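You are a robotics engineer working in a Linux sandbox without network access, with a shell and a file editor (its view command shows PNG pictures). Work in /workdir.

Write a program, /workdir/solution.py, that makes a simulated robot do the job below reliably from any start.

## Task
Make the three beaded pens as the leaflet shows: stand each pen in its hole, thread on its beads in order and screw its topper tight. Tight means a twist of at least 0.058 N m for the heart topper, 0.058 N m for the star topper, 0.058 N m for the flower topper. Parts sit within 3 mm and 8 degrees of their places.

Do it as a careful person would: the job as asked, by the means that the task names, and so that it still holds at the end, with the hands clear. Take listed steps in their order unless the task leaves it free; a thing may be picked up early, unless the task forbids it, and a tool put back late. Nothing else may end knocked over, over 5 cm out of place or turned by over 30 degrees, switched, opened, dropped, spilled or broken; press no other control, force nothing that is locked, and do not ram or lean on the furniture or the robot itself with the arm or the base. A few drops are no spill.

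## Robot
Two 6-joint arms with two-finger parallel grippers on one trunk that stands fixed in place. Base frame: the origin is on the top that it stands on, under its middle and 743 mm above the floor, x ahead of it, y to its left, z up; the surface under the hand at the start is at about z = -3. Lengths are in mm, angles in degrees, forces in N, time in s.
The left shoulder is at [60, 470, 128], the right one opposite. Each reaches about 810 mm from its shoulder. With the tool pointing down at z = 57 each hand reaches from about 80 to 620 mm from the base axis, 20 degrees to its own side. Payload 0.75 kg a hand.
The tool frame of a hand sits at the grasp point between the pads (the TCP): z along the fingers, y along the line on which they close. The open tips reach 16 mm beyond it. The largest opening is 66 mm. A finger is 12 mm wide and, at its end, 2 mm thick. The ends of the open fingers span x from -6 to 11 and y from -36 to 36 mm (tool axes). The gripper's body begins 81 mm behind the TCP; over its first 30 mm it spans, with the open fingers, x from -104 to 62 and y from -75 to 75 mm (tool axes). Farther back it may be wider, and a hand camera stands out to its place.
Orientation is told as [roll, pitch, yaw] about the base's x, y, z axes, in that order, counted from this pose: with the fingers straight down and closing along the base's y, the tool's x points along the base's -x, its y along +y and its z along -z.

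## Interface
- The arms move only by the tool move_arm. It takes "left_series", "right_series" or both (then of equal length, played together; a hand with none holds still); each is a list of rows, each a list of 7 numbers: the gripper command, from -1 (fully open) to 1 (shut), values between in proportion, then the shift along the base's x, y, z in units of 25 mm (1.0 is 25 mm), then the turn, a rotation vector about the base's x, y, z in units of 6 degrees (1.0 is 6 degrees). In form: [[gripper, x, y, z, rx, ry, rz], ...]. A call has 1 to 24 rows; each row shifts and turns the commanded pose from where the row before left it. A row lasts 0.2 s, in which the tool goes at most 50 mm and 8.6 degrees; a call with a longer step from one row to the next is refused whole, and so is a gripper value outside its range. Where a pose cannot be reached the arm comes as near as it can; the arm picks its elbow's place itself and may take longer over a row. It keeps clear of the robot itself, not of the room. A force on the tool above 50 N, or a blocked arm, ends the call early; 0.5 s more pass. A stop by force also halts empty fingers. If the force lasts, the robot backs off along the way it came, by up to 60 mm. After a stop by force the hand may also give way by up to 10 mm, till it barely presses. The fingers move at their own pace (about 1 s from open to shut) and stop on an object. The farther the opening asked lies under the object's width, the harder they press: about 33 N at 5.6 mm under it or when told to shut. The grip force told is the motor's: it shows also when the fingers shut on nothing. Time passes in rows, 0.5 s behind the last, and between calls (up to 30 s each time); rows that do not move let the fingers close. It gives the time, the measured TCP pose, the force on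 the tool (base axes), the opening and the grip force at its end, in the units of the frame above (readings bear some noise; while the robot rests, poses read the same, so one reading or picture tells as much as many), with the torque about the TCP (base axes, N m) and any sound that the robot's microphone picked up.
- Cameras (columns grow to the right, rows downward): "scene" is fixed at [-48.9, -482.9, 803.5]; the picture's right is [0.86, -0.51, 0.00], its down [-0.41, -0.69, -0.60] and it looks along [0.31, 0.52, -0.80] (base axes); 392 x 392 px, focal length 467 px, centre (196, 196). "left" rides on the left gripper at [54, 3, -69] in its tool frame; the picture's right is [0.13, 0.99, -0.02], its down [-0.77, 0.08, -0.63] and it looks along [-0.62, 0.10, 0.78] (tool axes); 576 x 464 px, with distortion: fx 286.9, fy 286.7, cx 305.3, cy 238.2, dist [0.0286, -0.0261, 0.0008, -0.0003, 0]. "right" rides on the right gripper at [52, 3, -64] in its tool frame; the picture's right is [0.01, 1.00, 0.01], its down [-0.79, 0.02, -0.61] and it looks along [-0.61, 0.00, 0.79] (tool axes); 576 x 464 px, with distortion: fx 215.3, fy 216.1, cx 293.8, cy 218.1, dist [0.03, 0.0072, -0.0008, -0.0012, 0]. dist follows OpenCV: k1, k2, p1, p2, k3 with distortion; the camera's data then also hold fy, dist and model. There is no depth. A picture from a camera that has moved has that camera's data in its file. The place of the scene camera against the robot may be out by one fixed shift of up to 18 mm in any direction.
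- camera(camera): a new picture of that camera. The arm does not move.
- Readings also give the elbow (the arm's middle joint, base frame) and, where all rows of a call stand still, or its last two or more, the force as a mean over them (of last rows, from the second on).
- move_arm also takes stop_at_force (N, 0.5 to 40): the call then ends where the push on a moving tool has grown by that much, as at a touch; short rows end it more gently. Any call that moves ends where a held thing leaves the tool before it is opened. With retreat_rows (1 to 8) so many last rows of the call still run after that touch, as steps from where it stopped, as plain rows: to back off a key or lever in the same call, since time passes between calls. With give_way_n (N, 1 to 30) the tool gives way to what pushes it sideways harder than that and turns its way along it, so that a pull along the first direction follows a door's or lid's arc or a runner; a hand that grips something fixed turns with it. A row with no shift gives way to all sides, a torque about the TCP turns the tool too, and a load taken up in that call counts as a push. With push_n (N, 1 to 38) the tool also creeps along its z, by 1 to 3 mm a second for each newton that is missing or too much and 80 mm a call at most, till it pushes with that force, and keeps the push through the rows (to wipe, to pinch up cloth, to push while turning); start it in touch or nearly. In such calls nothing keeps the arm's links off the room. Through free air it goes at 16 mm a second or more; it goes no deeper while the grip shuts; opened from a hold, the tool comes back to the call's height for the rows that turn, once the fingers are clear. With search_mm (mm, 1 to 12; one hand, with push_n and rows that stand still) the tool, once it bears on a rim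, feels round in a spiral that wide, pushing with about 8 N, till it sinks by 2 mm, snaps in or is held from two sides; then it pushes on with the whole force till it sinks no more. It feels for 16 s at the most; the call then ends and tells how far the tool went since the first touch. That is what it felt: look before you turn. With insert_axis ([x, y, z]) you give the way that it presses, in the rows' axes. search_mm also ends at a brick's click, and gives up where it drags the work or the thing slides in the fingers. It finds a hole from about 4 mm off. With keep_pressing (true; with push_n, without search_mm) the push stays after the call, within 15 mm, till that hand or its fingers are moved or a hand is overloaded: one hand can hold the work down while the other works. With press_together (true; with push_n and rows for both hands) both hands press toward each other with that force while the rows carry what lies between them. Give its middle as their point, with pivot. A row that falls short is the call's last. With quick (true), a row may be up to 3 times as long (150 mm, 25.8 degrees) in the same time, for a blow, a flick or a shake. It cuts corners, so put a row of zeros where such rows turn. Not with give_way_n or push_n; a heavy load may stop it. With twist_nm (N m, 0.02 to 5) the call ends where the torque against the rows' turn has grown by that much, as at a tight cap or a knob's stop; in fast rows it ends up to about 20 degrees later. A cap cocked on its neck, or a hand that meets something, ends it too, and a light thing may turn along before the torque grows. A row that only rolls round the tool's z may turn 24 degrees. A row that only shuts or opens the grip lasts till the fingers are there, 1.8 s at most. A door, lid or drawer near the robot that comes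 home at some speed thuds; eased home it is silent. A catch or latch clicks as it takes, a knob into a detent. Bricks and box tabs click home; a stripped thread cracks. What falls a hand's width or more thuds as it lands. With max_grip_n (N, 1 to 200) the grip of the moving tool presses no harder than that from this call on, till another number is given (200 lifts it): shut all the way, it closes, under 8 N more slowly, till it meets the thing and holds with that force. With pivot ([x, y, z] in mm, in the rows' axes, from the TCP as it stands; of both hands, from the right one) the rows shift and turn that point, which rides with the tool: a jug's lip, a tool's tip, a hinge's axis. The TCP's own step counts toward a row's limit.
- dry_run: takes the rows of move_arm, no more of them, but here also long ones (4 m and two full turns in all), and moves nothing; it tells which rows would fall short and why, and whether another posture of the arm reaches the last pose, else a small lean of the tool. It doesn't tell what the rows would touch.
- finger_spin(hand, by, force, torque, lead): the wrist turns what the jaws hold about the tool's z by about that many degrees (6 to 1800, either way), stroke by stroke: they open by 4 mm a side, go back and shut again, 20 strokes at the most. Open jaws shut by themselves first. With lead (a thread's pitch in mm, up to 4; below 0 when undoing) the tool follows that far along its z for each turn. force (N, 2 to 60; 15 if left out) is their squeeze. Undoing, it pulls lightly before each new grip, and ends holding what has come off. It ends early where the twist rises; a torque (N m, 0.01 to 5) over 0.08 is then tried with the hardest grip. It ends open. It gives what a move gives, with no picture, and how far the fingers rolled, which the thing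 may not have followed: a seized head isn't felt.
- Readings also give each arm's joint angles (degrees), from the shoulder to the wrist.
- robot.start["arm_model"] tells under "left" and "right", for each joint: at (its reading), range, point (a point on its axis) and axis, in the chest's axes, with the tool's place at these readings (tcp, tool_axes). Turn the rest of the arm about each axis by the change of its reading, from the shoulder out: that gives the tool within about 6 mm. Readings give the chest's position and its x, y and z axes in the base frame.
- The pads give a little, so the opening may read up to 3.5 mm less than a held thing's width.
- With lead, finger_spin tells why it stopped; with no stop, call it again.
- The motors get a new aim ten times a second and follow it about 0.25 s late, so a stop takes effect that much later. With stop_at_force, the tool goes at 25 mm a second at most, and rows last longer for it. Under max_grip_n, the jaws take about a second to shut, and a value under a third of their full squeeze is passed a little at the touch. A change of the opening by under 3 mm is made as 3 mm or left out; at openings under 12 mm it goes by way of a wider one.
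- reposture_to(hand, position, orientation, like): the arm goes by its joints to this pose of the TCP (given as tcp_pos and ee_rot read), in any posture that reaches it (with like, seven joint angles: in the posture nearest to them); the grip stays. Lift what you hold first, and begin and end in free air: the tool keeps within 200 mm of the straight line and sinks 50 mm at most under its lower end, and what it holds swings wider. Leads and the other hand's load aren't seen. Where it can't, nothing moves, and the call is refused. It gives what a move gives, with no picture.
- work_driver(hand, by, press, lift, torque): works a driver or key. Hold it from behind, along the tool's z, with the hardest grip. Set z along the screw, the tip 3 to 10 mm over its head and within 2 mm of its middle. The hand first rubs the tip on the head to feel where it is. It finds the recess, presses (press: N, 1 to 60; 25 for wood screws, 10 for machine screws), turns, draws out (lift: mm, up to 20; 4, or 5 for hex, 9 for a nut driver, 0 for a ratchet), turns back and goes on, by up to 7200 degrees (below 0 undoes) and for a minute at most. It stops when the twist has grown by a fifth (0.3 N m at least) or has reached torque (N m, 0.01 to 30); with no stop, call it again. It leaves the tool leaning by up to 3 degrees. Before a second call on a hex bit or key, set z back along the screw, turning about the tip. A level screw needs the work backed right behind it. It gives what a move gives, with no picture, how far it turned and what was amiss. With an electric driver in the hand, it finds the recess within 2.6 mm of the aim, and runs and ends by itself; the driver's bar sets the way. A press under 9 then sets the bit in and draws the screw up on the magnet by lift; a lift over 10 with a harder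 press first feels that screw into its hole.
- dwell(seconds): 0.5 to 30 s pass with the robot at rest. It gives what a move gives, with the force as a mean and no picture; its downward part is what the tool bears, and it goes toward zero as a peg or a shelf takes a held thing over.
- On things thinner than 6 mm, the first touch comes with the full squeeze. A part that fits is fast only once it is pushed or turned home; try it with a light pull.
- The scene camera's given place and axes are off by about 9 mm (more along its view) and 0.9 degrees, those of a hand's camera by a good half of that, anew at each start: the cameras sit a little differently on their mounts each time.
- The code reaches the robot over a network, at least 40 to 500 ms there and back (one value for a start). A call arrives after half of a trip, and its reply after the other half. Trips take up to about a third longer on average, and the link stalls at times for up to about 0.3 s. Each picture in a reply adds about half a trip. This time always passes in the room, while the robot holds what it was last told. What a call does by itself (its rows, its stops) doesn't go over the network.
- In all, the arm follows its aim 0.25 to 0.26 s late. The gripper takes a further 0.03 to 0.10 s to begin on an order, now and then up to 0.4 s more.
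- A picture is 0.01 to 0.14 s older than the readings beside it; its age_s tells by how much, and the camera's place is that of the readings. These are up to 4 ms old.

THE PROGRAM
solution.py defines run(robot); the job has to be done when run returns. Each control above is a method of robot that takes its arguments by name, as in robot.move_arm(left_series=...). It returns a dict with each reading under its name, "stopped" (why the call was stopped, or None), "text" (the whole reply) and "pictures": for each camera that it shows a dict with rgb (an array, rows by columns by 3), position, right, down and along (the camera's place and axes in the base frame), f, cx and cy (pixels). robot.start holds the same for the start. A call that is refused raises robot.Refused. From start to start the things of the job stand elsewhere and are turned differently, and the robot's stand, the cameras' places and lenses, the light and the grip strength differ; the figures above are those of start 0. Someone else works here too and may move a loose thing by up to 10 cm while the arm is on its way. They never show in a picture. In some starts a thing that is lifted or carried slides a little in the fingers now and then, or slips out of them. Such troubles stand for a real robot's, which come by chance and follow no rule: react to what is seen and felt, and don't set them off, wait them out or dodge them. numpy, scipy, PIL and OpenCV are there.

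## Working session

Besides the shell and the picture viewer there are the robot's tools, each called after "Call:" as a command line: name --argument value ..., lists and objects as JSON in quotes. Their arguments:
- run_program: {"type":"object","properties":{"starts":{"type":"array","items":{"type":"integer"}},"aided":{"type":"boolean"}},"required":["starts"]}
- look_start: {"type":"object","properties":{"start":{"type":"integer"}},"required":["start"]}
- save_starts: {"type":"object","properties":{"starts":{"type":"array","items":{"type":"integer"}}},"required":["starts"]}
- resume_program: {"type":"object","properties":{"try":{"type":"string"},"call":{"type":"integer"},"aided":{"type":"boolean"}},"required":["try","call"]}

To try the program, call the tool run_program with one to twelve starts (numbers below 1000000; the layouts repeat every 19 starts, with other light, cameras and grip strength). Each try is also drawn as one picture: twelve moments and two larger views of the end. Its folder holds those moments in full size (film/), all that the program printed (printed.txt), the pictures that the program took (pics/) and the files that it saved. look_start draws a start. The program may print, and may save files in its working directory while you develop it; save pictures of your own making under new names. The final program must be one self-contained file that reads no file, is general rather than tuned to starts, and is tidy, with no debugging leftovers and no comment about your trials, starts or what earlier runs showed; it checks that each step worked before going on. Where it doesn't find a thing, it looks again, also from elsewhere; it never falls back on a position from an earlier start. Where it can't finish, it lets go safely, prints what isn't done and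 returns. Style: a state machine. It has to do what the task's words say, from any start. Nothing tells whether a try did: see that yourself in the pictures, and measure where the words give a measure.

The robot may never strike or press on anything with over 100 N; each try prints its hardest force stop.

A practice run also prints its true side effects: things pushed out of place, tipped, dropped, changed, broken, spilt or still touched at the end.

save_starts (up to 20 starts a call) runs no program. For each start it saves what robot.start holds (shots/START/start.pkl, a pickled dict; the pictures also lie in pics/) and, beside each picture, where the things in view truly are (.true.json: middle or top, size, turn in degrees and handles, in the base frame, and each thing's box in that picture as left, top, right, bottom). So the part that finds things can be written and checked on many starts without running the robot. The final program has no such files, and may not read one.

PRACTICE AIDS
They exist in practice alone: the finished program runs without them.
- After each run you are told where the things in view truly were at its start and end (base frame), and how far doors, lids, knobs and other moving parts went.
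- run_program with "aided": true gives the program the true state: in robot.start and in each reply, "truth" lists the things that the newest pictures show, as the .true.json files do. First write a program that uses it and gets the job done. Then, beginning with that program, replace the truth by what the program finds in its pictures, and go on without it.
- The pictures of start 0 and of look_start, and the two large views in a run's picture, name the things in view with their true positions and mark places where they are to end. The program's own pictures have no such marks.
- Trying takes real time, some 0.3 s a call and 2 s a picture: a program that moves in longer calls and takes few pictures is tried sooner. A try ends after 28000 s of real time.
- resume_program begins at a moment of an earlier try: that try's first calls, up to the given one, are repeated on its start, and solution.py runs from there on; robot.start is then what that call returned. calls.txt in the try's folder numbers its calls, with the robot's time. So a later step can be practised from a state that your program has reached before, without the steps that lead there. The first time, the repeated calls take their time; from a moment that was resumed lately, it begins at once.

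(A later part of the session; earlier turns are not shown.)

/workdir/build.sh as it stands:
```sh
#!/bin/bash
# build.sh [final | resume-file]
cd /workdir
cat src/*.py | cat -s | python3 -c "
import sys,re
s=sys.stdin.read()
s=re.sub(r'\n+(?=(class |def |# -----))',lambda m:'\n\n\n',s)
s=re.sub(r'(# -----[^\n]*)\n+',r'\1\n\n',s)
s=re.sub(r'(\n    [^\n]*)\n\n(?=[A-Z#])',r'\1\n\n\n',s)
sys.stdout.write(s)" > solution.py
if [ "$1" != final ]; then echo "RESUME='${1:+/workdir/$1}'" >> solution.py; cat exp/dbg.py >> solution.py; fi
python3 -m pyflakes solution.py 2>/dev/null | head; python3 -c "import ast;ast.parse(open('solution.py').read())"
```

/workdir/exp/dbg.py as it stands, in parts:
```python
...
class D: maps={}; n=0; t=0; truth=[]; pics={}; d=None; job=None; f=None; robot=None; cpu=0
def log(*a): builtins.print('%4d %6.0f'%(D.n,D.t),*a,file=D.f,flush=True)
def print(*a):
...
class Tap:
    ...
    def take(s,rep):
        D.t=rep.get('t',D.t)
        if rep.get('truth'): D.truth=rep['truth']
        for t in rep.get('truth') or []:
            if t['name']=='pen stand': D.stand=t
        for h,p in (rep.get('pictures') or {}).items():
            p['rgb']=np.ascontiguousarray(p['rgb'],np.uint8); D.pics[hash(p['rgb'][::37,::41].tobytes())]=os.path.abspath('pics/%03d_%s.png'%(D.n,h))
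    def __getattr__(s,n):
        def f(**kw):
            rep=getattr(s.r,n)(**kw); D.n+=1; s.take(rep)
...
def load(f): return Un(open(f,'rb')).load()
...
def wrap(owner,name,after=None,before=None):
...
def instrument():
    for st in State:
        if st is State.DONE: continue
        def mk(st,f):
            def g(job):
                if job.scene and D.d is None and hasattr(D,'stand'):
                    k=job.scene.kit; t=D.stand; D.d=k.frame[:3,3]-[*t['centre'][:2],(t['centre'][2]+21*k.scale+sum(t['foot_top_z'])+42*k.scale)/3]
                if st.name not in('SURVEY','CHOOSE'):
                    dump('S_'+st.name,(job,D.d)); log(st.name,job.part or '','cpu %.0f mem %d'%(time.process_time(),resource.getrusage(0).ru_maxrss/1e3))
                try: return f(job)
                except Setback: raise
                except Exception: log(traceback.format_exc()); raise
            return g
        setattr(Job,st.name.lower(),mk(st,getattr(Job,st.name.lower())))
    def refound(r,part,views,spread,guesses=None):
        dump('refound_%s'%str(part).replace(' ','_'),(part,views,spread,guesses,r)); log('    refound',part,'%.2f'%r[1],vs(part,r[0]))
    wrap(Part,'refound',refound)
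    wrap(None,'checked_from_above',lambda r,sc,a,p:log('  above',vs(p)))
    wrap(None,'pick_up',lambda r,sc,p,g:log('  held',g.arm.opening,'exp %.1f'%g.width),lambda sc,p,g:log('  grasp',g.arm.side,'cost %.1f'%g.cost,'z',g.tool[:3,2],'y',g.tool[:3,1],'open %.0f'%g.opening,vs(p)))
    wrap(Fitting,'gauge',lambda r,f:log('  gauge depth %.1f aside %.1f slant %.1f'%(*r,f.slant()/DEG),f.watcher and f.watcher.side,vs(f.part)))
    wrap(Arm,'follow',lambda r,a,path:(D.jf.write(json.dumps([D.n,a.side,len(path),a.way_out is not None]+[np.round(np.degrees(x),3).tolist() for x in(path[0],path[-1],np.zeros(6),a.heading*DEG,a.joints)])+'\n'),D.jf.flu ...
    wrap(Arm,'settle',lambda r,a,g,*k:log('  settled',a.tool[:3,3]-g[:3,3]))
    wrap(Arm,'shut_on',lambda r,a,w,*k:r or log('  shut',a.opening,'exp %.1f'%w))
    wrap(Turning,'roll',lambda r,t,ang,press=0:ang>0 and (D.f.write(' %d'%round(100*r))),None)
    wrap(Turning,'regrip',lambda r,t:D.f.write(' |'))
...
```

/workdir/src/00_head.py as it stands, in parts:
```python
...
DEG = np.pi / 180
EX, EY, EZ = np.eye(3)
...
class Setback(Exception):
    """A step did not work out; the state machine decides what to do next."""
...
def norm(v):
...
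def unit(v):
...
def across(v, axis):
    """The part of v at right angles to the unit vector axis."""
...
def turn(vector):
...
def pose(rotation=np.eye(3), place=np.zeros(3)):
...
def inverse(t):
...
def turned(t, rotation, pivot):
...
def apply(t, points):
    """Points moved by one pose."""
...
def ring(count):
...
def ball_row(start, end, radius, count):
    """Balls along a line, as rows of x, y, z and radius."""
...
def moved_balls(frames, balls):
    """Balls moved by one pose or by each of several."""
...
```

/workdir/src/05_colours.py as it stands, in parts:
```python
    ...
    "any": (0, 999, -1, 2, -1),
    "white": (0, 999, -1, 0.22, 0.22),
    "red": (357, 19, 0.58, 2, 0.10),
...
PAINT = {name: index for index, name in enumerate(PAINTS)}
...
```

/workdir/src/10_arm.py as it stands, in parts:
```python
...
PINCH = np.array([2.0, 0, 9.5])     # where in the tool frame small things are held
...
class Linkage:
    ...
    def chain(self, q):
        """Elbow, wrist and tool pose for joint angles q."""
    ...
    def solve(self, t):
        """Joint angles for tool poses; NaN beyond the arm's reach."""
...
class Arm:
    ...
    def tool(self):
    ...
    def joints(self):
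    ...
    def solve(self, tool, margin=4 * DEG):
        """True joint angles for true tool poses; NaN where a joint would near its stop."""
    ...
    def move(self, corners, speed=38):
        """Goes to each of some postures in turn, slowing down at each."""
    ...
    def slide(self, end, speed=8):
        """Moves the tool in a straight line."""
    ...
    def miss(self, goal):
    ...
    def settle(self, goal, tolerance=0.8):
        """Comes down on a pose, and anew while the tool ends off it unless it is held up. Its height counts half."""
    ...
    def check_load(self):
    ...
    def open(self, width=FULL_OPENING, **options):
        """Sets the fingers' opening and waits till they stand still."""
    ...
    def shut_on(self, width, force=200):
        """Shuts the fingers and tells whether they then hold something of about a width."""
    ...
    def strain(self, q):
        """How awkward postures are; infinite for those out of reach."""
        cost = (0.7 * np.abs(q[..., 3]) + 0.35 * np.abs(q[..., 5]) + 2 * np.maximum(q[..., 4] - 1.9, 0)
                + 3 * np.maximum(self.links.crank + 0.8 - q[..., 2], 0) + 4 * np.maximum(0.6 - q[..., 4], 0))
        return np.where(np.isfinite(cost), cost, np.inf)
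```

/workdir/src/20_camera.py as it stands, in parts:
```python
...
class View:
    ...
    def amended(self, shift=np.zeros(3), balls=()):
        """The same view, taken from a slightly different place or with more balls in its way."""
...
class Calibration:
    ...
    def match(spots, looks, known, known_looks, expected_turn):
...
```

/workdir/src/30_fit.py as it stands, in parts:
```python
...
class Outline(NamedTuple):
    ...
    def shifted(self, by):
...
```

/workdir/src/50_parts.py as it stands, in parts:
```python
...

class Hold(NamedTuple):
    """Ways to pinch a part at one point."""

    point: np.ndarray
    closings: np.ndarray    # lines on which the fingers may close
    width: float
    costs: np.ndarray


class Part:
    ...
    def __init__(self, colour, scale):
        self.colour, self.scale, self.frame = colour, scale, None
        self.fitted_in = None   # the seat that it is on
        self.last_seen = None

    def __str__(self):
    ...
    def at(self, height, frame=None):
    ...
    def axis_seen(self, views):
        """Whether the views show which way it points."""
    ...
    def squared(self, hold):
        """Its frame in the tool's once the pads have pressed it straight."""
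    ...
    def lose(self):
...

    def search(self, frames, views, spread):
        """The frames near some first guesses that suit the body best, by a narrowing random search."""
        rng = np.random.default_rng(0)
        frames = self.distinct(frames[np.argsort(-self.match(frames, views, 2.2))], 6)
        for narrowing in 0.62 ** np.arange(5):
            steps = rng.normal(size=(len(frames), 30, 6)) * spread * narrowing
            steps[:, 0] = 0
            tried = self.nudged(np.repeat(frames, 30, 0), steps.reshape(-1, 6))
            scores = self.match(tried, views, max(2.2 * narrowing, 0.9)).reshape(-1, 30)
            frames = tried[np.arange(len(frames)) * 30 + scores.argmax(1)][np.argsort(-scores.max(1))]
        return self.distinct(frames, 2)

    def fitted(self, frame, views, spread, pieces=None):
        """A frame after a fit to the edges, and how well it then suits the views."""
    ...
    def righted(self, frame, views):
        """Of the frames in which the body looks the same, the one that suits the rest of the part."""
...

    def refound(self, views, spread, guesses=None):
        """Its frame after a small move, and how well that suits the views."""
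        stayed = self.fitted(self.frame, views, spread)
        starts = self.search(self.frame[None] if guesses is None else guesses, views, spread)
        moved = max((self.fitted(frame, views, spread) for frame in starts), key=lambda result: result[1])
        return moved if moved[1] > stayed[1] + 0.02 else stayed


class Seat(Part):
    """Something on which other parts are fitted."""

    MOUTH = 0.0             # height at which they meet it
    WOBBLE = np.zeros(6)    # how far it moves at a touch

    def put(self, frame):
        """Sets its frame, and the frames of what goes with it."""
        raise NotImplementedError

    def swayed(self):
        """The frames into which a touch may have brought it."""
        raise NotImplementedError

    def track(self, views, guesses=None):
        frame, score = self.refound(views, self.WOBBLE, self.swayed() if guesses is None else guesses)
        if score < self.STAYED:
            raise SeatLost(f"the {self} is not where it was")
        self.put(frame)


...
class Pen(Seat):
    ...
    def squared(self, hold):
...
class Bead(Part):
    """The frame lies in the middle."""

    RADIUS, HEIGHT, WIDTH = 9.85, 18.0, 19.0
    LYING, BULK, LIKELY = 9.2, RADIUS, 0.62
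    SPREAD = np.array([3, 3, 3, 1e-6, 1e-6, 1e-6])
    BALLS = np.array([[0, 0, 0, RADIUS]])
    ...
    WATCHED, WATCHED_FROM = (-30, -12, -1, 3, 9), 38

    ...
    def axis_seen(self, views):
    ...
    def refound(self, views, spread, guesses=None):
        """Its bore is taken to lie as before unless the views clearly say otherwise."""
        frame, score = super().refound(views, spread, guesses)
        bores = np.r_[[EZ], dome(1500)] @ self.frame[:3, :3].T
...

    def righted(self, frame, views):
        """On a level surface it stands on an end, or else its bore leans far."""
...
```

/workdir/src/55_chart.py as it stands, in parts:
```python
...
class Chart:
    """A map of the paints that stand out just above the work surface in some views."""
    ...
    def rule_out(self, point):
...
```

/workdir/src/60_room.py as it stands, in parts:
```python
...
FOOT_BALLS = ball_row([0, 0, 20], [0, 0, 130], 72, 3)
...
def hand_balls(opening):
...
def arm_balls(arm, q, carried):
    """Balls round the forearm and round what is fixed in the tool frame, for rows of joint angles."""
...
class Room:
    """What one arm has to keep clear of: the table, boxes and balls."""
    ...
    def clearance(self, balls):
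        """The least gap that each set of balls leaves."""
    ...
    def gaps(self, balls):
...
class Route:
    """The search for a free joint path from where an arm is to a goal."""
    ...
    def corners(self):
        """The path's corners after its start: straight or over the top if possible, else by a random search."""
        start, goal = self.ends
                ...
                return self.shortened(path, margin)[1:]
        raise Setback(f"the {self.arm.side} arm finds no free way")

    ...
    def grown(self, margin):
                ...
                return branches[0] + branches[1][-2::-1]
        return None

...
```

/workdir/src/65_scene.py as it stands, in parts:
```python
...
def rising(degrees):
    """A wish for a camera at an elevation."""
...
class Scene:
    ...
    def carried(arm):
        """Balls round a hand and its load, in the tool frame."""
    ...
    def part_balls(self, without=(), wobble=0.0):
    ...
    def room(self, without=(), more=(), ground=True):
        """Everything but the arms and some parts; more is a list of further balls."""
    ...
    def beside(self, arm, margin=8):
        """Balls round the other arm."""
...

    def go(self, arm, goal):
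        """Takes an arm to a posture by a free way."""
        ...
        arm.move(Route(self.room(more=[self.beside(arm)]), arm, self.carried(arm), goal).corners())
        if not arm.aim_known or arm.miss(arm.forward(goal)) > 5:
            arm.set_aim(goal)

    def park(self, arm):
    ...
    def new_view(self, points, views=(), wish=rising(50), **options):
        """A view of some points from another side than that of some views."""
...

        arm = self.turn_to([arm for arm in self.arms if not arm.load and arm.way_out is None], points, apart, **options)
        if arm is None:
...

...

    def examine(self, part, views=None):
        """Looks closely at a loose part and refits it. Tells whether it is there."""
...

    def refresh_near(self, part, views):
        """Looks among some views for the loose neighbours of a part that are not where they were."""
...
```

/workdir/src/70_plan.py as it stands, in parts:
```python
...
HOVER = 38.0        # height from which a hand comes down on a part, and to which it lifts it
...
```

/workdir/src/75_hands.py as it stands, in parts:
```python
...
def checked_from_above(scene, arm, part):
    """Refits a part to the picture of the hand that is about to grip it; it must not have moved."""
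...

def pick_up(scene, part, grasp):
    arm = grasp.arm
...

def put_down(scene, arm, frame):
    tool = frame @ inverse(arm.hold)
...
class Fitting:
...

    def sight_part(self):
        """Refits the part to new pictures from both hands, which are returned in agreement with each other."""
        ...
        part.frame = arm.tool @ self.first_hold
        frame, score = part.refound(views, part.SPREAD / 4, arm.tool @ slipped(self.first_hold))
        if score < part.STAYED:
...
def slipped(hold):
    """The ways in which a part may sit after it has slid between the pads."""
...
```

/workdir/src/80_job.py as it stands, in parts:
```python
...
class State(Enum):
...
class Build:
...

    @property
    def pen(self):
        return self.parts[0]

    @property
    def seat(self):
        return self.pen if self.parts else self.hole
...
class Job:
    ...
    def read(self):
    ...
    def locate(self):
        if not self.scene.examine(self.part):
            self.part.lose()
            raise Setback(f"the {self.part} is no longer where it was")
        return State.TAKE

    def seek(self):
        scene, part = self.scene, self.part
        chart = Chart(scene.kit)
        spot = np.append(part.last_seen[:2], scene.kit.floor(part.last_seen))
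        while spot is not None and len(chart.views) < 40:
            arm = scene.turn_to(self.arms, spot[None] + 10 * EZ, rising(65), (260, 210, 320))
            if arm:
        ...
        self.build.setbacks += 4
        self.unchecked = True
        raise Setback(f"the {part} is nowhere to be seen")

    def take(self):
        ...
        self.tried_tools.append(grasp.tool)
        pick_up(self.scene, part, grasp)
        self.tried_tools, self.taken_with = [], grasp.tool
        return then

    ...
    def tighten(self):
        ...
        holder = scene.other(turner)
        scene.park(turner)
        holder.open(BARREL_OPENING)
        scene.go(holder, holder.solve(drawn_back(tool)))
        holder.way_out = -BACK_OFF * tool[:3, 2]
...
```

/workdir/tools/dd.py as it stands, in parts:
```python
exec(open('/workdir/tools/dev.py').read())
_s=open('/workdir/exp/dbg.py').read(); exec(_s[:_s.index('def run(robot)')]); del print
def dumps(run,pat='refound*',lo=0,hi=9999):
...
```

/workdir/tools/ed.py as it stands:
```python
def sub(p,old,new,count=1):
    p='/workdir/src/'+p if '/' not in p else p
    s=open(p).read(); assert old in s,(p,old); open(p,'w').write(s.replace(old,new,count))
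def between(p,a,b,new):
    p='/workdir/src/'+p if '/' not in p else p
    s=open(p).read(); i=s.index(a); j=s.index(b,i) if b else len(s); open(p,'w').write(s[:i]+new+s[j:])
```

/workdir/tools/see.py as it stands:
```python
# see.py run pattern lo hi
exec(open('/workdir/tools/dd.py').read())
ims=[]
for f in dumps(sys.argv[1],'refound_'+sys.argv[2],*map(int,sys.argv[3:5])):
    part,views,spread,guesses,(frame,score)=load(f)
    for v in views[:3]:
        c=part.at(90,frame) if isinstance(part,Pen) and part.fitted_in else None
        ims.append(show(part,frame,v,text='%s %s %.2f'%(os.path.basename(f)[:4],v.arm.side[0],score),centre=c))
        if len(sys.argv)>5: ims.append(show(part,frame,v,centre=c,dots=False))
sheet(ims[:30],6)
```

```bash
cd /workdir && cat $(ls -d runs/* | tail -1)/log.txt | sed 's/  */ /g' | cut -c1-200
```

```text
 288 550 settled [-0.2 0.5 0.7]
 290 552 pin [-5.7 -1.9 -2.8]
 291 552 grip tool [0.7 0.4 0.4] rot [ 0.1 -0.5 0.1] F [0.5 2.3 6.3] w 19.0 [241.0, -33.0, 15.0] 4 [317.0, 29.0, 25.0]
 293 555 z25 tool [-0.9 2.9 0.6] rot [ 0.6 0.3 24.5] F [ 6.8 23.7 -10.6] w 19.0 [240.0, -30.0, 15.0] 3 [317.0, 29.0, 25.0]
 295 560 z-25 tool [ 1. -2.7 0.7] rot [ -0.8 -0.3 -24.7] F [-1.2 -7.8 1.6] w 19.0 [241.0, -35.0, 15.0] 2 [317.0, 29.0, 25.0]
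 297 563 z0 tool [ 0.6 -0. 0.7] rot [-0.4 -0. 0.5] F [ 4.6 18.2 -5.5] w 19.0 [241.0, -33.0, 15.0] 1 [317.0, 29.0, 25.0]
 299 564 lift tool [ 1.1 -0.2 3.2] rot [-1. 0.2 0.3] F [ 5.8 9.9 -21.5] w 19.0 [241.0, -33.0, 17.0] 1 [317.0, 29.0, 27.0]
 302 569 x25 tool [ 1.6 -2.4 1.5] rot [22.2 10.2 0.2] F [ 6.1 10.4 -5.3] w 18.2 [241.0, -35.0, 15.0] 5 [317.0, 29.0, 25.0]
 304 574 x-25 tool [0.3 0.5 4.7] rot [-22.4 -10.6 0.3] F [ -2.5 -18.6 0.8] w 18.2 [241.0, -33.0, 18.0] 44 [317.0, 29.0, 25.0]
 306 577 x0 tool [ 1.7 -0.6 4.2] rot [-0.2 -0.1 -0.1] F [ 5.1 15.5 -1.6] w 18.2 [242.0, -33.0, 18.0] 19 [317.0, 29.0, 25.0]
 308 579 lift tool [ 0.2 -0.1 12. ] rot [-0.2 0.1 -0. ] F [ 0.5 -0.4 -9.9] w 18.2 [240.0, -33.0, 26.0] 19 [317.0, 29.0, 25.0]
```

```bash
cd /workdir && L(){ echo "-- $1"; awk -v a=$2 -v b=$3 '$1>=a && $1<=b' runs/026_start$1/log.txt | sed 's/  */ /g; s/ cpu.*//' | cut -c1-150; }; L 32 370 400; L 33 395 432; L 33 515 528; L 36 410 442 | grep -v -E "LOCATE|TAKE|RECOVER"; L 20 950 975
```

```text
-- 32
 371 745 refound stand 0.81 
 371 745 refound teal pen 0.84 [ 329.7 -160.5 79.8] tilt 2 | err [-0.1 0.3 -0.4] tilt 2
 371 745 refound teal bead 0.90 [ 329.6 -162.4 115.7] tilt 1 | err [-0.1 0.3 0.5] tilt 2
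 371 745 LOCATE white bead
 376 756 refound white bead 0.64 [ 177.6 -346.3 4.9] tilt 0 | err [-1.1 1.5 -0.2] tilt 0
 376 756 TAKE white bead
 376 756 grasp right cost 0.1 z [ 0.1 0.1 -1. ] y [-0.7 0.7 0. ] open 34 [ 177.6 -346.3 4.9] tilt 0 | err [-1.1 1.5 -0.2] tilt 0
 381 770 above [ 177.7 -346.8 4.9] tilt 0 | err [-1.1 0.9 -0.2] tilt 0
 382 774 settled [-0.4 -0.1 7.7]
 382 774 PRINT take: the fingers do not get down to the white bead
 382 774 RECOVER white bead
 383 777 LOCATE white bead
 390 789 refound white bead 0.69 [ 177.8 -346.2 5.2] tilt 0 | err [-1. 1.5 0.1] tilt 0
 390 789 TAKE white bead
 390 789 grasp right cost 0.5 z [-0. -0. -1.] y [-1. 0.2 -0. ] open 34 [ 177.8 -346.2 5.2] tilt 0 | err [-1. 1.5 0. ] tilt 0
 393 797 above [ 177.8 -346.5 5.2] tilt 0 | err [-0.9 1.3 0. ] tilt 0
 394 800 settled [0.4 0.7 0.1]
 398 807 held 17.6 exp 17.8
 398 807 FIT white bead
-- 33
 395 838 refound white bead 0.55 [289.2 45.7 151.5] tilt 12 | err [-1.5 6.3 3.6] tilt 0
 395 838 refound teal pen 0.73 [291.4 38.9 84. ] tilt 1 | err [-0.3 0.5 0. ] tilt 1
 395 838 gauge depth 9.5 aside 6.3 slant 0.8 left [289. 45.5 151.6] tilt 1 | err [-1.7 6.1 3.7] tilt 0
 400 848 settled [-0.3 0.5 -0.4]
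 402 848 refound white bead 0.64 [289.3 43.7 164.7] tilt 23 | err [-2.4 9.3 4.7] tilt 1
 402 848 refound teal pen 0.75 [291.4 39.1 84. ] tilt 2 | err [-0.3 0.8 0. ] tilt 1
 402 848 gauge depth -3.9 aside 3.1 slant 1.7 left [289.2 43.7 164.9] tilt 1 | err [-2.5 9.3 4.9] tilt 1
 406 857 settled [-0.4 0.5 -0.7]
 408 857 refound white bead 0.66 [290.8 42.3 163. ] tilt 1 | err [-3. 9.9 5. ] tilt 1
 408 857 refound teal pen 0.75 [291.4 39. 84. ] tilt 2 | err [-0.3 0.6 0. ] tilt 1
 408 857 gauge depth -1.9 aside 0.7 slant 2.1 left [290.8 42.2 163. ] tilt 1 | err [-2.9 9.8 5. ] tilt 1
 411 861 refound white bead 0.63 [291.6 42.8 151.1] tilt 25 | err [-3.1 12.4 8.1] tilt 1
 411 861 refound teal pen 0.72 [291.6 39.5 84. ] tilt 2 | err [-0.1 1.1 0. ] tilt 2
 411 861 gauge depth 10.1 aside 0.7 slant 2.2 left [291.5 42.7 151. ] tilt 1 | err [-3.2 12.4 8. ] tilt 1
 414 868 CHECK white bead
 419 875 refound stand 0.84 
 419 875 refound teal pen 0.76 [291.1 39.9 84. ] tilt 3 | err [ 0.4 1.5 -0. ] tilt 2
 419 875 refound white bead 0.36 [293.1 40.3 125.5] tilt 3 | err [ -0.6 -61.1 22.6] tilt 2
 419 875 PRINT check: the white bead is not in its place
 419 875 RECOVER white bead
 419 875 LOCATE white bead
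 425 891 refound white bead 0.20 [ 180.4 -165.2 17. ] tilt 0 | err [-39.3 -49.6 -0.9] tilt 0
 425 891 PRINT locate: the white bead is no longer where it was
 425 891 RECOVER white bead
 425 891 SEEK white bead
 432 912 refound white bead 0.64 [ 209.9 -116.6 13.9] tilt 0 | err [-9.8 -0.9 -4. ] tilt 0
-- 33
 516 1094 refound white bead 0.80 [312.9 -45.3 59.1] tilt 66 | err [0.2 0.3 0.1] tilt 66
 518 1098 refound white bead 0.76 [313.1 -45.1 59.2] tilt 66 | err [0.4 0.5 0.2] tilt 66
 518 1098 TAKE white bead
 518 1098 grasp right cost 3.1 z [-0.5 -0.1 -0.9] y [-0.3 1. -0. ] open 34 [313.1 -45.1 59.2] tilt 63 | err [0.4 0.5 0.2] tilt 66
 524 1116 above [312.9 -44.9 59.2] tilt 63 | err [0.2 0.7 0.2] tilt 66
 527 1123 settled [1.7 1.7 6.5]
 527 1123 PRINT take: the fingers do not get down to the white bead
 527 1123 RECOVER white bead
 528 1126 LOCATE white bead
-- 36
 419 871 settled [0.7 0.9 3.4]
 419 871 PRINT take: the fingers do not get down to the white bead
 426 885 refound white bead 0.98 [ 166. -319.6 12.8] tilt 0 | err [0.1 0.5 1.2] tilt 0
 426 885 grasp right cost 0.5 z [ 0.2 0.1 -1. ] y [-0.2 1. 0. ] open 36 [ 166. -319.6 12.8] tilt 0 | err [0.1 0.5 1.2] tilt 0
 430 896 above [ 165.7 -319.7 12.8] tilt 0 | err [-0.2 0.3 1.2] tilt 0
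 441 920 settled [ 1.1 -0. 4. ]
 441 920 PRINT take: the fingers do not get down to the white bead
-- 20
 953 1919 PRINT the heart topper is tight at 0.11 N m
 959 1935 FACE flower topper
 962 1941 PRINT face: the right arm finds no free way
 962 1941 RECOVER flower topper
 962 1941 FACE flower topper
 964 1946 PRINT face: the right arm finds no free way
 964 1946 RECOVER flower topper
 964 1946 FACE flower topper
 966 1950 PRINT face: the right arm finds no free way
 966 1950 RECOVER flower topper
 966 1950 FACE flower topper
 968 1955 PRINT face: the right arm finds no free way
 968 1955 RECOVER flower topper
 968 1955 FACE flower topper
 975 1977 refound stand 0.80 
 975 1977 refound teal pen 0.77 [ 306.9 -129.6 82.2] tilt 2 | err [-0.9 0.2 0.6] tilt 2
 975 1977 refound flower topper 0.85 [ 309.3 -130.7 161.3] tilt 2 | err [-0.6 0.1 0.7] tilt 2
 975 1977 FACE star topper
```

```bash
cd /workdir && cat > tools/L <<'E'
#!/bin/bash
awk -v a=$2 -v b=$3 '$1>=a && $1<=b' /workdir/runs/$1/log.txt | sed 's/  */ /g; s/ cpu.*//' | cut -d' ' -f1,2,4- | cut -c1-150
E
chmod +x tools/L; tools/L 026_start33 360 394; python3 tools/see.py 026_start33 white_bead 378 412 1; python3 - <<'E'
import json
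for k,ns in((32,(382,394)),(36,(419,441,462,473,474,475,476))):
    for l in open('/workdir/runs/026_start%d/joints.txt'%k):
        r=json.loads(l)
        if r[0] in ns: print(k,r[0],[round(x,1) for x in r[5]],[round(a-b,1) for a,b in zip(r[8],r[5])])
import pickle; print(pickle.load(open('/workdir/shots/0/start.pkl','rb'))['arm_model']['right']['range'])
E
```

```text
 361 above [ 349.8 -183. 18.6] tilt 0 | err [0.1 0.6 0.6] tilt 0
 362 settled [0.3 0.6 0.1]
 366 held 18.0 exp 18.3
 366 FIT white bead
 370 refound white bead 0.59 [291.4 38. 179.1] tilt 0 | err [-0.3 0.6 0.1] tilt 0
 370 refound teal pen 0.75 [291.3 39.3 84. ] tilt 0 | err [-0.5 0.9 0. ] tilt 1
 370 gauge depth -18.1 aside 1.7 slant 0.1 left [291.4 37.8 179.2] tilt 0 | err [-0.3 0.4 0.2] tilt 0
 382 settled [-0.9 -0.6 0.6]
 384 refound white bead 0.59 [290.4 38.8 163.5] tilt 0 | err [-0.3 0.4 -0.4] tilt 0
 384 refound teal pen 0.76 [291.2 39.1 84. ] tilt 1 | err [-0.5 0.7 0. ] tilt 1
 384 gauge depth -2.7 aside 1.5 slant 0.4 left [290.4 38.6 163.8] tilt 0 | err [-0.3 0.2 -0.1] tilt 0
 390 settled [-0. -0.5 -0.6]
 392 refound white bead 0.59 [291.4 39.7 163.3] tilt 0 | err [-0.3 0.3 0.3] tilt 0
 392 refound teal pen 0.74 [291.3 39.1 84. ] tilt 1 | err [-0.4 0.8 0.1] tilt 1
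 392 gauge depth -2.3 aside 0.6 slant 0.5 left [291.4 39.6 163.5] tilt 0 | err [-0.4 0.2 0.5] tilt 0
32 382 [47.0, -22.4, 158.5, -0.0, 37.2, 0.6] [0.4, -2.1, -0.6, -0.4, 2.5, 1.1]
32 394 [47.3, -16.8, 154.0, 0.1, 43.2, -34.1] [0.0, 0.0, -0.0, 0.0, -0.2, 0.3]
36 419 [51.8, -26.7, 160.1, 5.0, 33.1, -15.4] [-0.0, -0.5, -0.6, -0.1, 1.2, 0.1]
36 441 [67.0, -23.2, 157.7, -18.1, 38.3, 66.2] [-0.1, -0.8, -0.5, 0.2, 1.3, -0.5]
36 462 [48.4, -19.2, 153.6, 9.1, 42.7, -68.7] [0.4, -0.7, -0.6, -0.4, 0.9, 0.8]
36 474 [70.2, -15.8, 152.0, -19.1, 47.2, 110.2] [0.1, -0.3, 0.1, 0.0, 0.2, 0.5]
[[-175.0, 175.0], [-104.0, 70.0], [0.0, 0.0], [2.0, 178.0], [-175.0, 175.0], [-105.0, 126.0], [-175.0, 175.0]]
```

View /workdir/tmp/m.png

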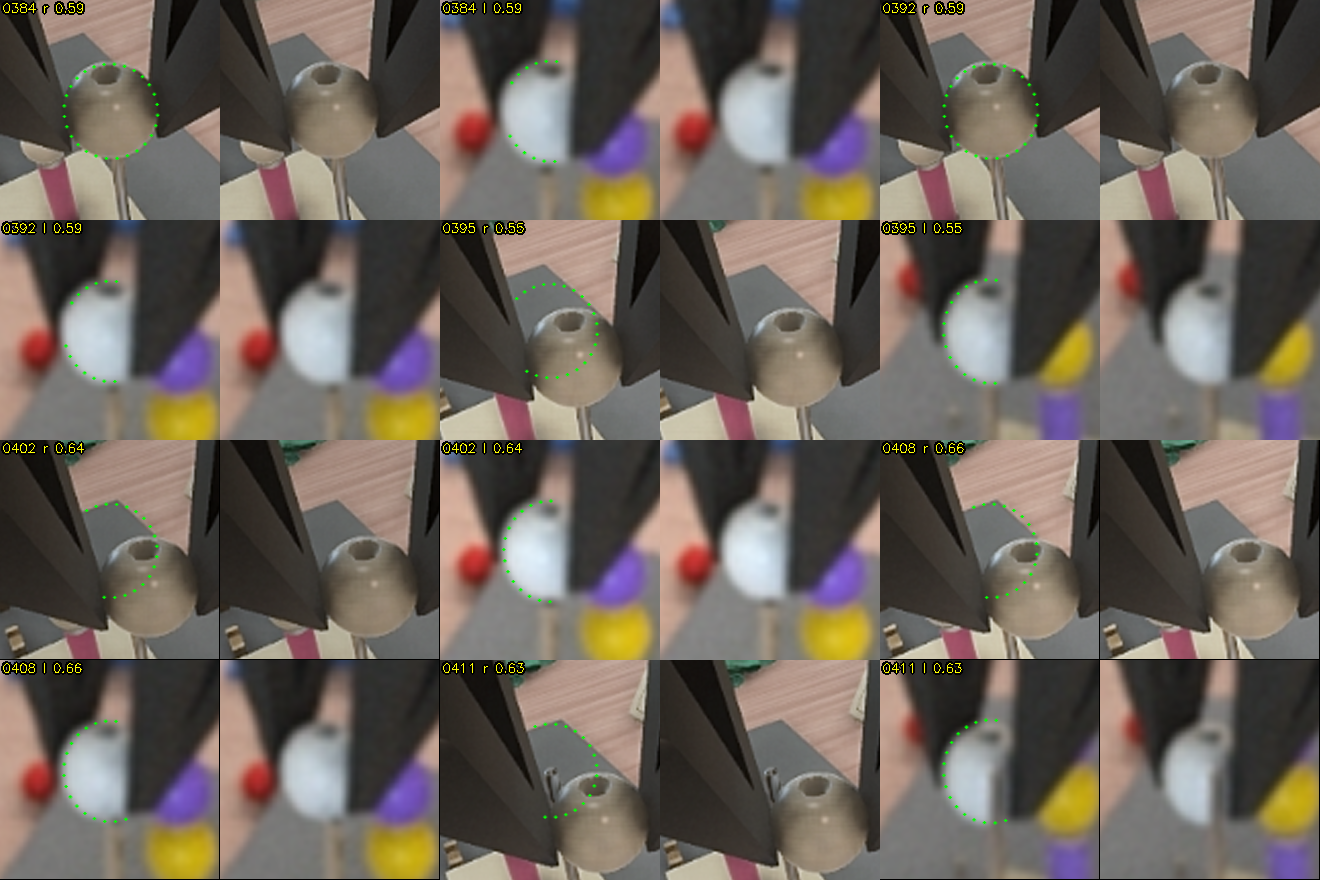

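```bash
cd /workdir && cat > tmp/t1.py <<'E'
exec(open('/workdir/tools/dd.py').read())
import re
np.set_printoptions(precision=2)
A=[]
for run in sorted(glob.glob('/workdir/runs/026_*'))+['/workdir/runs/024_start8','/workdir/runs/024_start6','/workdir/runs/024_start10']:
    T={}
    for l in open(run+'/log.txt'):
        m=re.match(r' *(\d+) .*refound white bead \S+ \[(.*?)\].*err \[(.*?)\]',l)
        if m: T[int(m[1])]=np.array(m[2].split(),float)-np.array(m[3].split(),float)
    for f in dumps(os.path.basename(run),'refound_white*'):
        n=int(os.path.basename(f)[:4]); part,views,spread,guesses,(frame,score)=load(f)
        if views[0].rgb is None or n not in T or norm(T[n]-part.middle)>3: continue
        row=[spread[0]]
        for rich in (0.22,0.3,0.38,2):
            for v in views: v.arm.palette[PAINT['white'],3]=rich
            fr,s=part.fitted(part.frame,views,spread); row+=[s,norm(fr[:3,3]-T[n])]
        A.append(row)
A=np.array(A)
for s in np.unique(A[:,0]): m=A[:,0]==s; print(s,m.sum()); print(np.percentile(A[m,1:],[0,10,50,90,100],axis=0))
for k,ns in((32,(382,394)),(36,(419,441,462,474))):
    job,_=load(dumps('026_start%d'%k,'S_LOCATE')[0]); a=job.arms[1]
    for l in open('/workdir/runs/026_start%d/joints.txt'%k):
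        r=json.loads(l)
        if r[0] in ns:
            q=np.radians(r[8]); b=arm_balls(a,q,hand_balls(36))[:-6]; e,w,t=a.links.chain(q)
            g=Room(balls=[moved_balls(pose(place=a.links.shoulder*[1,1,0]),FOOT_BALLS)]).gaps(b)
            gb=Room(boxes=job.scene.boxes[1:]).gaps(b)
            print(k,r[0],'foot %.0f ball %d'%(g.min(),g.argmin()-66),'box %.0f %d'%(gb.min(),gb.argmin()),'upper %.0f'%Room(balls=[ball_row(a.links.shoulder,e,30,10)]).gaps(b).min())
E
python3 tmp/t1.py
```

```text
0.75 128
[[0.33 0.12 0.59 0.15 0.59 0.15 0.59 0.15]
 [0.55 0.46 0.64 0.43 0.65 0.43 0.65 0.44]
 [0.66 0.88 0.73 0.86 0.74 0.86 0.74 0.87]
 [0.76 1.5  0.82 1.43 0.83 1.42 0.83 1.42]
 [0.84 2.8  0.92 1.99 0.92 2.   0.92 2.  ]]
1.5 29
[[0.67 0.12 0.71 0.14 0.71 0.14 0.7  0.14]
 [0.76 0.37 0.82 0.37 0.82 0.37 0.82 0.37]
 [0.83 0.74 0.88 0.72 0.88 0.72 0.88 0.72]
 [0.91 1.39 0.92 1.38 0.93 1.36 0.93 1.36]
 [0.93 2.11 0.96 2.08 0.96 2.05 0.95 2.05]]
3.0 44
[[0.49 0.39 0.69 0.36 0.79 0.36 0.78 0.36]
 [0.59 0.66 0.73 0.59 0.82 0.51 0.84 0.51]
 [0.8  1.07 0.91 1.06 0.93 1.05 0.93 1.05]
 [0.97 2.28 1.   2.25 1.   2.22 1.   2.22]
 [1.   3.01 1.   3.   1.   3.   1.   3.  ]]
32 382 foot 20 ball 8 box 16 35 upper 62
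32 394 foot 45 ball 7 box 12 8 upper 88
36 419 foot 24 ball 8 box 31 44 upper 66
36 441 foot 34 ball 0 box 23 41 upper 76
36 462 foot 34 ball 4 box 33 8 upper 76
36 474 foot 23 ball 0 box 22 36 upper inf
```

```bash
cd /workdir && cat > tmp/t2.py <<'E'
exec(open('/workdir/tools/dd.py').read())
for k in (31,32,33,34,35,36,37,8,20):
    last=None;o=[]
    for f in dumps('026_start%d'%k,'S_*'):
        job,_=load(f)
        if not job.scene: continue
        p=job.scene.kit.frame; b=job.scene.kit.board_frame
        if last is not None and norm(apply(p,[[0,68,0],[0,-68,0]])-apply(last,[[0,68,0],[0,-68,0]])).max()>2: o.append('%s-%s %s'%(name,os.path.basename(f)[:4],(p-last)[:2,3]))
        last=p; name=os.path.basename(f)[:-4].replace('_S','')
    print(k,*o)
job,_=load(dumps('026_start20','S_FACE')[1])
for a in job.arms: print(a.side,a.tool[:3,3],a.tool[:3,2],np.degrees(a.joints),a.way_out,job.scene.room(more=[job.scene.beside(a)]).clearance(arm_balls(a,a.joints,job.scene.carried(a))))
E
python3 tmp/t2.py; grep -E "^ *(382) " runs/026_start32/calls.txt
```

```text
31 0673_CHECK-0679 [ 0.9 -2. ]
32 0786_CHECK-0793 [-1.5 -1.3]
33 0978_CHECK-0983 [-2.5 -2.2] 1091_RECOVER-1098 [-6.8 -1. ]
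34 0713_CHECK-0719 [-0.9 -2.9]
35 1004_FACE-1012 [-6.8 -5.1]
36
37 0888_CHECK-0893 [-2.  -1.6] 0984_FACE-0993 [-1.3 -1. ]
8
20 0078_FIT-0095 [2.5 0.6] 0095_CHECK-0100 [-1.9 -0.2] 0714_CHECK-0721 [ 0.9 -3.1] 0721_TIGHTEN-0823 [-0.8 -2.3] 0854_CHECK-0860 [-1.8  1.2] 0968_RECOVER-0975 [-1.4  1.2]
left [289.4 -91.5 234. ] [ 0.4 -0.6 -0.7] [ 70.5  20.5  74.  -12.9  38.3  16.8] None 36.428395587073695
right [272.   14.6  88.2] [ 0.8 -0.3 -0.5] [ 85.1  48.3  60.7 -58.1  93.4 -65.7] None 14.372317491026948
382 774.3 s move_arm
```

```bash
cd /workdir && cat > tmp/e.py <<'E'
exec(open('/workdir/tools/ed.py').read())
sub('05_colours.py','(0, 999, -1, 0.22, 0.22)','(0, 999, -1, 0.35, 0.22)')
sub('10_arm.py','''                + 3 * np.maximum(self.links.crank + 0.8 - q[..., 2], 0) + 4 * np.maximum(0.6 - q[..., 4], 0))''',
'''                + 4 * np.maximum(0.6 - q[..., 4], 0) + 3 * np.maximum(self.links.crank + 0.8 - q[..., 2], 0)
                + 5 * np.maximum(q[..., 2] - 2.45, 0))''')
sub('50_parts.py','class Hold(NamedTuple)','''def no_doubt(frames):
    return 0.0


class Hold(NamedTuple)''')
sub('50_parts.py','def search(self, frames, views, spread):','def search(self, frames, views, spread, doubt=no_doubt):')
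sub('50_parts.py','np.argsort(-self.match(frames, views, 2.2))], 6)','np.argsort(doubt(frames) - self.match(frames, views, 2.2))], 6)')
sub('50_parts.py','scores = self.match(tried, views, max(2.2 * narrowing, 0.9)).reshape(-1, 30)','scores = (self.match(tried, views, max(2.2 * narrowing, 0.9)) - doubt(tried)).reshape(-1, 30)')
between('50_parts.py','    def refound(self, views, spread, guesses=None):\n        """Its frame after','\n\nclass Seat','''    def refound(self, views, spread, guesses=None, doubt=no_doubt):
        """Its frame after a small move, and how well that suits the views. doubt tells what speaks against frames."""
        stayed = self.fitted(self.frame, views, spread)
        starts = self.search(self.frame[None] if guesses is None else guesses, views, spread, doubt)
        return max([stayed, *(self.fitted(frame, views, spread) for frame in starts)],
                   key=lambda result: result[1] - doubt(result[0]) + 0.02 * (result is stayed))
''')
sub('50_parts.py','def refound(self, views, spread, guesses=None):','def refound(self, views, spread, guesses=None, doubt=no_doubt):')
sub('50_parts.py','super().refound(views, spread, guesses)','super().refound(views, spread, guesses, doubt)')
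sub('75_hands.py','arm.tool @ slipped(self.first_hold))','arm.tool @ slipped(self.first_hold), self.doubt)')
sub('75_hands.py','    def sight_part(self):','''    def doubt(self, frames):
        """What speaks against frames of the part: it seldom slides far, and never into a pad."""
        slip = (inverse(self.arm.tool) @ frames @ inverse(self.first_hold) @ [*PINCH, 1])[..., :3] - PINCH
        return 0.008 * norm(slip) + 0.1 * np.maximum(np.abs(slip[..., 1]) - 1, 0)

    def sight_part(self):''')
between('75_hands.py','def pick_up(','def put_down','''def trial_lift(arm, tool):
    """Raises the hand a little over a pose and tells with what force it then pulls, friction included."""
    arm.slide(shifted(tool, 14 * EZ), 4)
    return -arm.read("force")[2]


def rock(scene, arm, part, tool, hinge):
    """Tilts the hand to and fro about what it holds, as far as there is room, with a light pull."""
    room, hand = scene.room([part]), hand_balls(arm.opening)
    for most in (28, -28, 0):
        tilts = turn(np.outer(np.linspace(most, 0, 5) * DEG, hinge))
        tools = shifted(turned(tool, tilts, apply(tool, PINCH)), 4 * EZ)
        fine = np.isfinite(arm.solve(tools)[:, 0]) & (room.clearance(moved_balls(tools, hand[hand[:, 2] < -10])) > 3)
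        arm.slide(tools[fine.argmax() if fine.any() else -1], 20)


def work_free(scene, arm, part, tool, idle_pull):
    """Lifts a part a little, after rocking it loose if it is caught. Tells whether it came without that."""
    side = unit(across(tool[:3, 1], EZ))
    for rocked, hinge in enumerate([np.cross(side, EZ), side] * 2):
        if trial_lift(arm, tool) < idle_pull + 6 and arm.miss(tool) > 7:
            return not rocked
        rock(scene, arm, part, tool, hinge)
    arm.slide(tool, 4)
    raise Setback(f"the {part} does not come free")


def pick_up(scene, part, grasp):
    """Takes a part and lifts it. Tells whether it can be trusted to sit in the fingers as planned."""
    arm = grasp.arm
    scene.park(scene.other(arm))
    arm.open(grasp.opening)
    scene.go(arm, arm.solve(shifted(grasp.tool, HOVER * EZ)))
    before = part.frame
    checked_from_above(scene, arm, part)
    frame = part.frame @ inverse(before) @ grasp.frame
    tool = shifted(grasp.tool, part.middle - part.at(part.MIDDLE, before))
    arm.way_out = HOVER * EZ
    arm.slide(shifted(tool, 14 * EZ))
    idle_pull = trial_lift(arm, shifted(tool, 14 * EZ))
    arm.settle(tool, 1.1)
    if arm.miss(tool) > 3:
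        raise Setback(f"the fingers do not get down to the {part}")
    if not arm.shut_on(grasp.width, part.GRIP):
        raise Setback(f"the fingers have missed the {part}")
    hold, arm.held_width = inverse(arm.tool) @ frame, arm.opening
    pinched = apply(hold @ inverse(grasp.hold), PINCH)
    as_planned = work_free(scene, arm, part, tool, idle_pull)
    arm.load, arm.hold, arm.way_out = part, part.squared(shifted(hold, -EY * pinched[1])), None
    arm.slide(shifted(grasp.tool, HOVER * EZ))
    arm.check_load()
    return as_planned


''')
sub('80_job.py','''        pick_up(self.scene, part, grasp)
        self.tried_tools, self.taken_with = [], grasp.tool
        return then''','''        as_planned = pick_up(self.scene, part, grasp)
        self.tried_tools, self.taken_with = [], grasp.tool
        return then if as_planned else State.SET_DOWN''')
sub('80_job.py','''        scene.park(turner)
        return State.CHOOSE''','''        scene.park(turner)
        scene.park(holder)
        return State.CHOOSE''')
between('65_scene.py','    def go(self','        if not arm.aim_known','''    def route(self, arm, goal):
        return Route(self.room(more=[self.beside(arm)]), arm, self.carried(arm), goal).corners()

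    def go(self, arm, goal):
        """Takes an arm to a posture by a free way; if need be, the other one makes room unless it is busy."""
        if not np.isfinite(goal).all():
            raise Setback(f"the {arm.side} arm cannot reach there")
        corners, other = self.route(arm, goal), self.other(arm)
        if not corners and other.idle:
            other.move(self.route(other, other.rest) or [other.joints])
            corners = self.route(arm, goal)
        if not corners:
            raise Setback(f"the {arm.side} arm finds no free way")
        arm.move(corners)
''')
sub('60_room.py','''        raise Setback(f"the {self.arm.side} arm finds no free way")''','        return None')
sub('60_room.py','''"""The path's corners after its start: straight or over the top if possible, else by a random search."""''','''"""The path's corners after its start, or None: straight or over the top if possible, else by a random search."""''')
sub('65_scene.py','[arm for arm in self.arms if not arm.load and arm.way_out is None]','[arm for arm in self.arms if arm.idle]')
sub('10_arm.py','''    @property
    def eye(self):''','''    @property
    def idle(self):
        return not self.load and self.way_out is None

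    @property
    def eye(self):''')
d='/workdir/exp/dbg.py'
sub(d,"            if t['name']=='pen stand': D.stand=t\n","""            if t['name']=='pen stand':
                D.stand=t; c=np.r_[t['centre'],t['yaw']]
                if norm(c-getattr(D,'sc',c))>1.9: log('  STAND',c-D.sc); D.sc=c
                D.sc=getattr(D,'sc',c)
""")
sub(d,"def refound(r,part,views,spread,guesses=None):","def refound(r,part,views,spread,guesses=None,doubt=None):")
sub(d,"    wrap(Fitting,'gauge'","    wrap(None,'trial_lift',lambda r,a,t:log('  lift %.1f by %.1f'%(r,a.miss(t))))\n    wrap(Fitting,'gauge'")
E
python3 tmp/e.py && ./build.sh && tools/L 026_start33 426 545 | grep -v -E "stand|pen |gauge|settled|RECOVER" | head -40; ls runs/026_start35/dump | grep TIGHTEN;  tools/par.sh tools/t_find.py | grep -F '**'; tools/par.sh tools/t_false.py | sed "s/np.float64//g; s/{.*}//" | tr '\n' ' ' | sed "s/'//g; s/ bead//g"
```

```text
 432 refound white bead 0.64 [ 209.9 -116.6 13.9] tilt 0 | err [-9.8 -0.9 -4. ] tilt 0
 434 refound white bead 0.78 [ 220.5 -115.1 18.9] tilt 0 | err [0.8 0.5 0.9] tilt 0
 434 TAKE white bead
 440 above [ 220.5 -115.1 18.8] tilt 0 | err [0.8 0.5 0.9] tilt 0
 445 held 18.0 exp 18.3
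 445 FIT white bead
 450 refound white bead 0.70 [290.5 43.6 178.7] tilt 20 | err [-0.2 0.3 -0.3] tilt 0
 454 refound white bead 0.69 [290.4 41.6 162. ] tilt 0 | err [0.7 0.2 0. ] tilt 0
 457 refound white bead 0.64 [290.6 41.1 148.4] tilt 0 | err [-0.1 0.8 -0.6] tilt 0
 460 CHECK white bead
 465 refound white bead 0.78 [291.1 38. 120.9] tilt 2 | err [0.4 0.6 0.9] tilt 0
 465 LOCATE red bead
 471 refound red bead 0.96 [ 395.7 -213.5 7.5] tilt 86 | err [0. 1.1 0.5] tilt 47
 471 TAKE red bead
 475 above [ 396.2 -213.8 7.5] tilt 42 | err [0.5 0.8 0.5] tilt 47
 480 held 16.8 exp 18.3
 480 FIT red bead
 485 refound red bead 0.74 [291.5 103.5 179.8] tilt 0 | err [-0.2 0.2 -0.2] tilt 6
 489 refound red bead 0.72 [291.3 102.2 163.4] tilt 0 | err [-0.4 0.8 0.4] tilt 6
 492 refound red bead 0.78 [293. 101.8 148.4] tilt 0 | err [0.3 0.4 0.4] tilt 6
 495 CHECK red bead
 500 refound red bead 0.90 [292.8 103.1 120.6] tilt 2 | err [0.1 0.7 0.7] tilt 2
 500 SEEK white bead
 507 refound white bead 0.69 [276.2 -46.6 52.7] tilt 27 | err [-36.6 -1. -6.3] tilt 66
 510 refound white bead 0.41 [276. -48.2 51.4] tilt 31 | err [-36.7 -2.6 -7.6] tilt 66
 516 refound white bead 0.80 [312.9 -45.3 59.1] tilt 66 | err [0.2 0.3 0.1] tilt 66
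 518 refound white bead 0.76 [313.1 -45.1 59.2] tilt 66 | err [0.4 0.5 0.2] tilt 66
 518 TAKE white bead
 524 above [312.9 -44.9 59.2] tilt 63 | err [0.2 0.7 0.2] tilt 66
 527 PRINT take: the fingers do not get down to the white bead
 528 LOCATE white bead
 534 refound white bead 0.72 [313.3 -44.8 59. ] tilt 63 | err [ 0.6 0.8 -0. ] tilt 66
 534 TAKE white bead
 539 above [312.6 -44.6 59. ] tilt 61 | err [-0.2 1. 0. ] tilt 66
 544 held 17.6 exp 18.3
 544 FIT white bead
0558_S_TIGHTEN.pkl
0753_S_TIGHTEN.pkl
0894_S_TIGHTEN.pkl
0  [] 1  [white 0.56] 2  [blue 0.66, teal 0.41] 3  [blue 0.38] 4  [white 0.61] 5  [blue 0.63, white 0.60] 6  [white 0.66] 7  [blue 0.46] 8  [blue 0.52] 9  [blue 0.54] 10  [] 11  [] 12  [blue 0.51] 13  [white 0.47] 14  [blue 0.55, white 0.49] 15  [blue 0.45, white 0.40] 16  [blue 0.66] 17  [pink 0.41, teal 0.40] 18  [] 
```

```bash
cd /workdir && cat > tmp/e.py <<'E'
exec(open('/workdir/tools/ed.py').read())
between('65_scene.py','    def examine(','    def refresh_near','''    def examine(self, part, views=()):
        """Looks closely at a loose part, beyond some views, and refits it. Tells whether it is there."""
        points = part.middle + part.BULK * np.r_[0.7 * ring(4), [0.5 * EZ]]
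        views = list(views) or [self.new_view(points, wish=part.aspect, without=[part])]
        for wish in (part.aspect, rising(30), rising(30), rising(45), rising(25)):
            views.append(self.new_view(points, views, wish, without=[part]))
            frame, score = part.refound([view.amended(balls=self.part_balls([part])) for view in views], part.SPREAD)
            if score < part.POSSIBLE:
                return False
            part.frame = part.fitted(part.righted(frame, views), views, part.SPREAD)[0]
            if part.axis_seen(views) and score > part.LIKELY + 0.1:
                break
        self.refresh_near(part, views)
        return part.axis_seen(views) or score > part.LIKELY

''')
sub('50_parts.py','LYING, BULK, LIKELY = 9.2, RADIUS, 0.62','LYING, BULK, LIKELY, POSSIBLE = 9.2, RADIUS, 0.64, 0.52')
sub('50_parts.py','        self.last_seen = None\n','        self.last_seen, self.mistaken = None, []    # where it was, and where only something like it seems to be\n')
sub('80_job.py','''        if not self.scene.examine(self.part):
            self.part.lose()
            raise Setback(f"the {self.part} is no longer where it was")
''','''        part = self.part
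        if len(self.tried_tools) > 3:
            part.mistaken.append(part.middle)
        if len(self.tried_tools) > 3 or not self.scene.examine(part):
            part.lose()
            self.tried_tools = []
            raise Setback(f"the {part} has to be looked for anew")
''')
sub('80_job.py','''        chart = Chart(scene.kit)
''','''        chart = Chart(scene.kit)
        for point in part.mistaken:
            chart.rule_out(point)
''')
sub('80_job.py','''        self.unchecked = True
        raise Setback(f"the {part} is nowhere''','''        self.unchecked, part.mistaken = True, []
        raise Setback(f"the {part} is nowhere''')
E
python3 tmp/e.py; cat > tools/scores.py <<'E'
import re,glob,sys,numpy as np,collections
S=collections.defaultdict(list)
for f in glob.glob('/workdir/runs/%s_*/log.txt'%sys.argv[1]):
    st=''
    for l in open(f):
        w=l.split()
        if len(w)>2 and w[2] in('LOCATE','SEEK','FIT','CHECK','TIGHTEN','FACE','REVIEW'): st=w[2] if w[2] in('LOCATE','FIT','SEEK') else 'CHECK'
        m=re.search(r'(\d+) +\d+ +refound (?:\w+ )??(pen|bead|topper|stand) (\d\.\d+)',l)
        if m: S[st,m[2]].append((float(m[3]),f.split('start')[1][:-8]+':'+m[1]))
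for k,v in sorted(S.items()): v.sort(); print(*k,len(v),'med',v[len(v)//2][0],*['%.2f@%s'%x for x in v[:4]])
E
python3 tools/scores.py 026; ./build.sh runs/026_start35/dump/0894_S_TIGHTEN.pkl
```

```text
CHECK bead 89 med 0.9 0.36@33:419 0.67@37:310 0.75@33:565 0.76@33:313
CHECK pen 206 med 0.81 0.57@8:1047 0.59@8:1043 0.60@9:242 0.63@32:158
CHECK stand 208 med 0.82 0.38@9:601 0.64@32:948 0.67@37:758 0.68@20:732
CHECK topper 98 med 0.82 0.49@31:690 0.60@20:721 0.60@31:646 0.61@31:679
FIT bead 290 med 0.76 0.50@32:328 0.50@32:417 0.52@32:414 0.53@20:342
FIT pen 471 med 0.74 0.37@20:195 0.37@37:253 0.38@20:199 0.38@20:202
FIT stand 91 med 0.88 0.62@32:189 0.63@20:92 0.69@31:128 0.72@8:91
FIT topper 90 med 0.73 0.56@35:741 0.56@35:744 0.57@35:737 0.61@8:879
LOCATE bead 109 med 0.91 0.16@32:293 0.19@20:392 0.20@33:425 0.38@9:527
LOCATE pen 31 med 0.86 0.61@31:141 0.78@37:69 0.79@8:141 0.80@8:69
LOCATE topper 24 med 0.81 0.01@35:716 0.58@32:903 0.61@20:687 0.63@20:684
SEEK bead 8 med 0.78 0.41@33:510 0.64@33:432 0.69@33:507 0.76@33:518
SEEK topper 1 med 0.6 0.60@35:722
```

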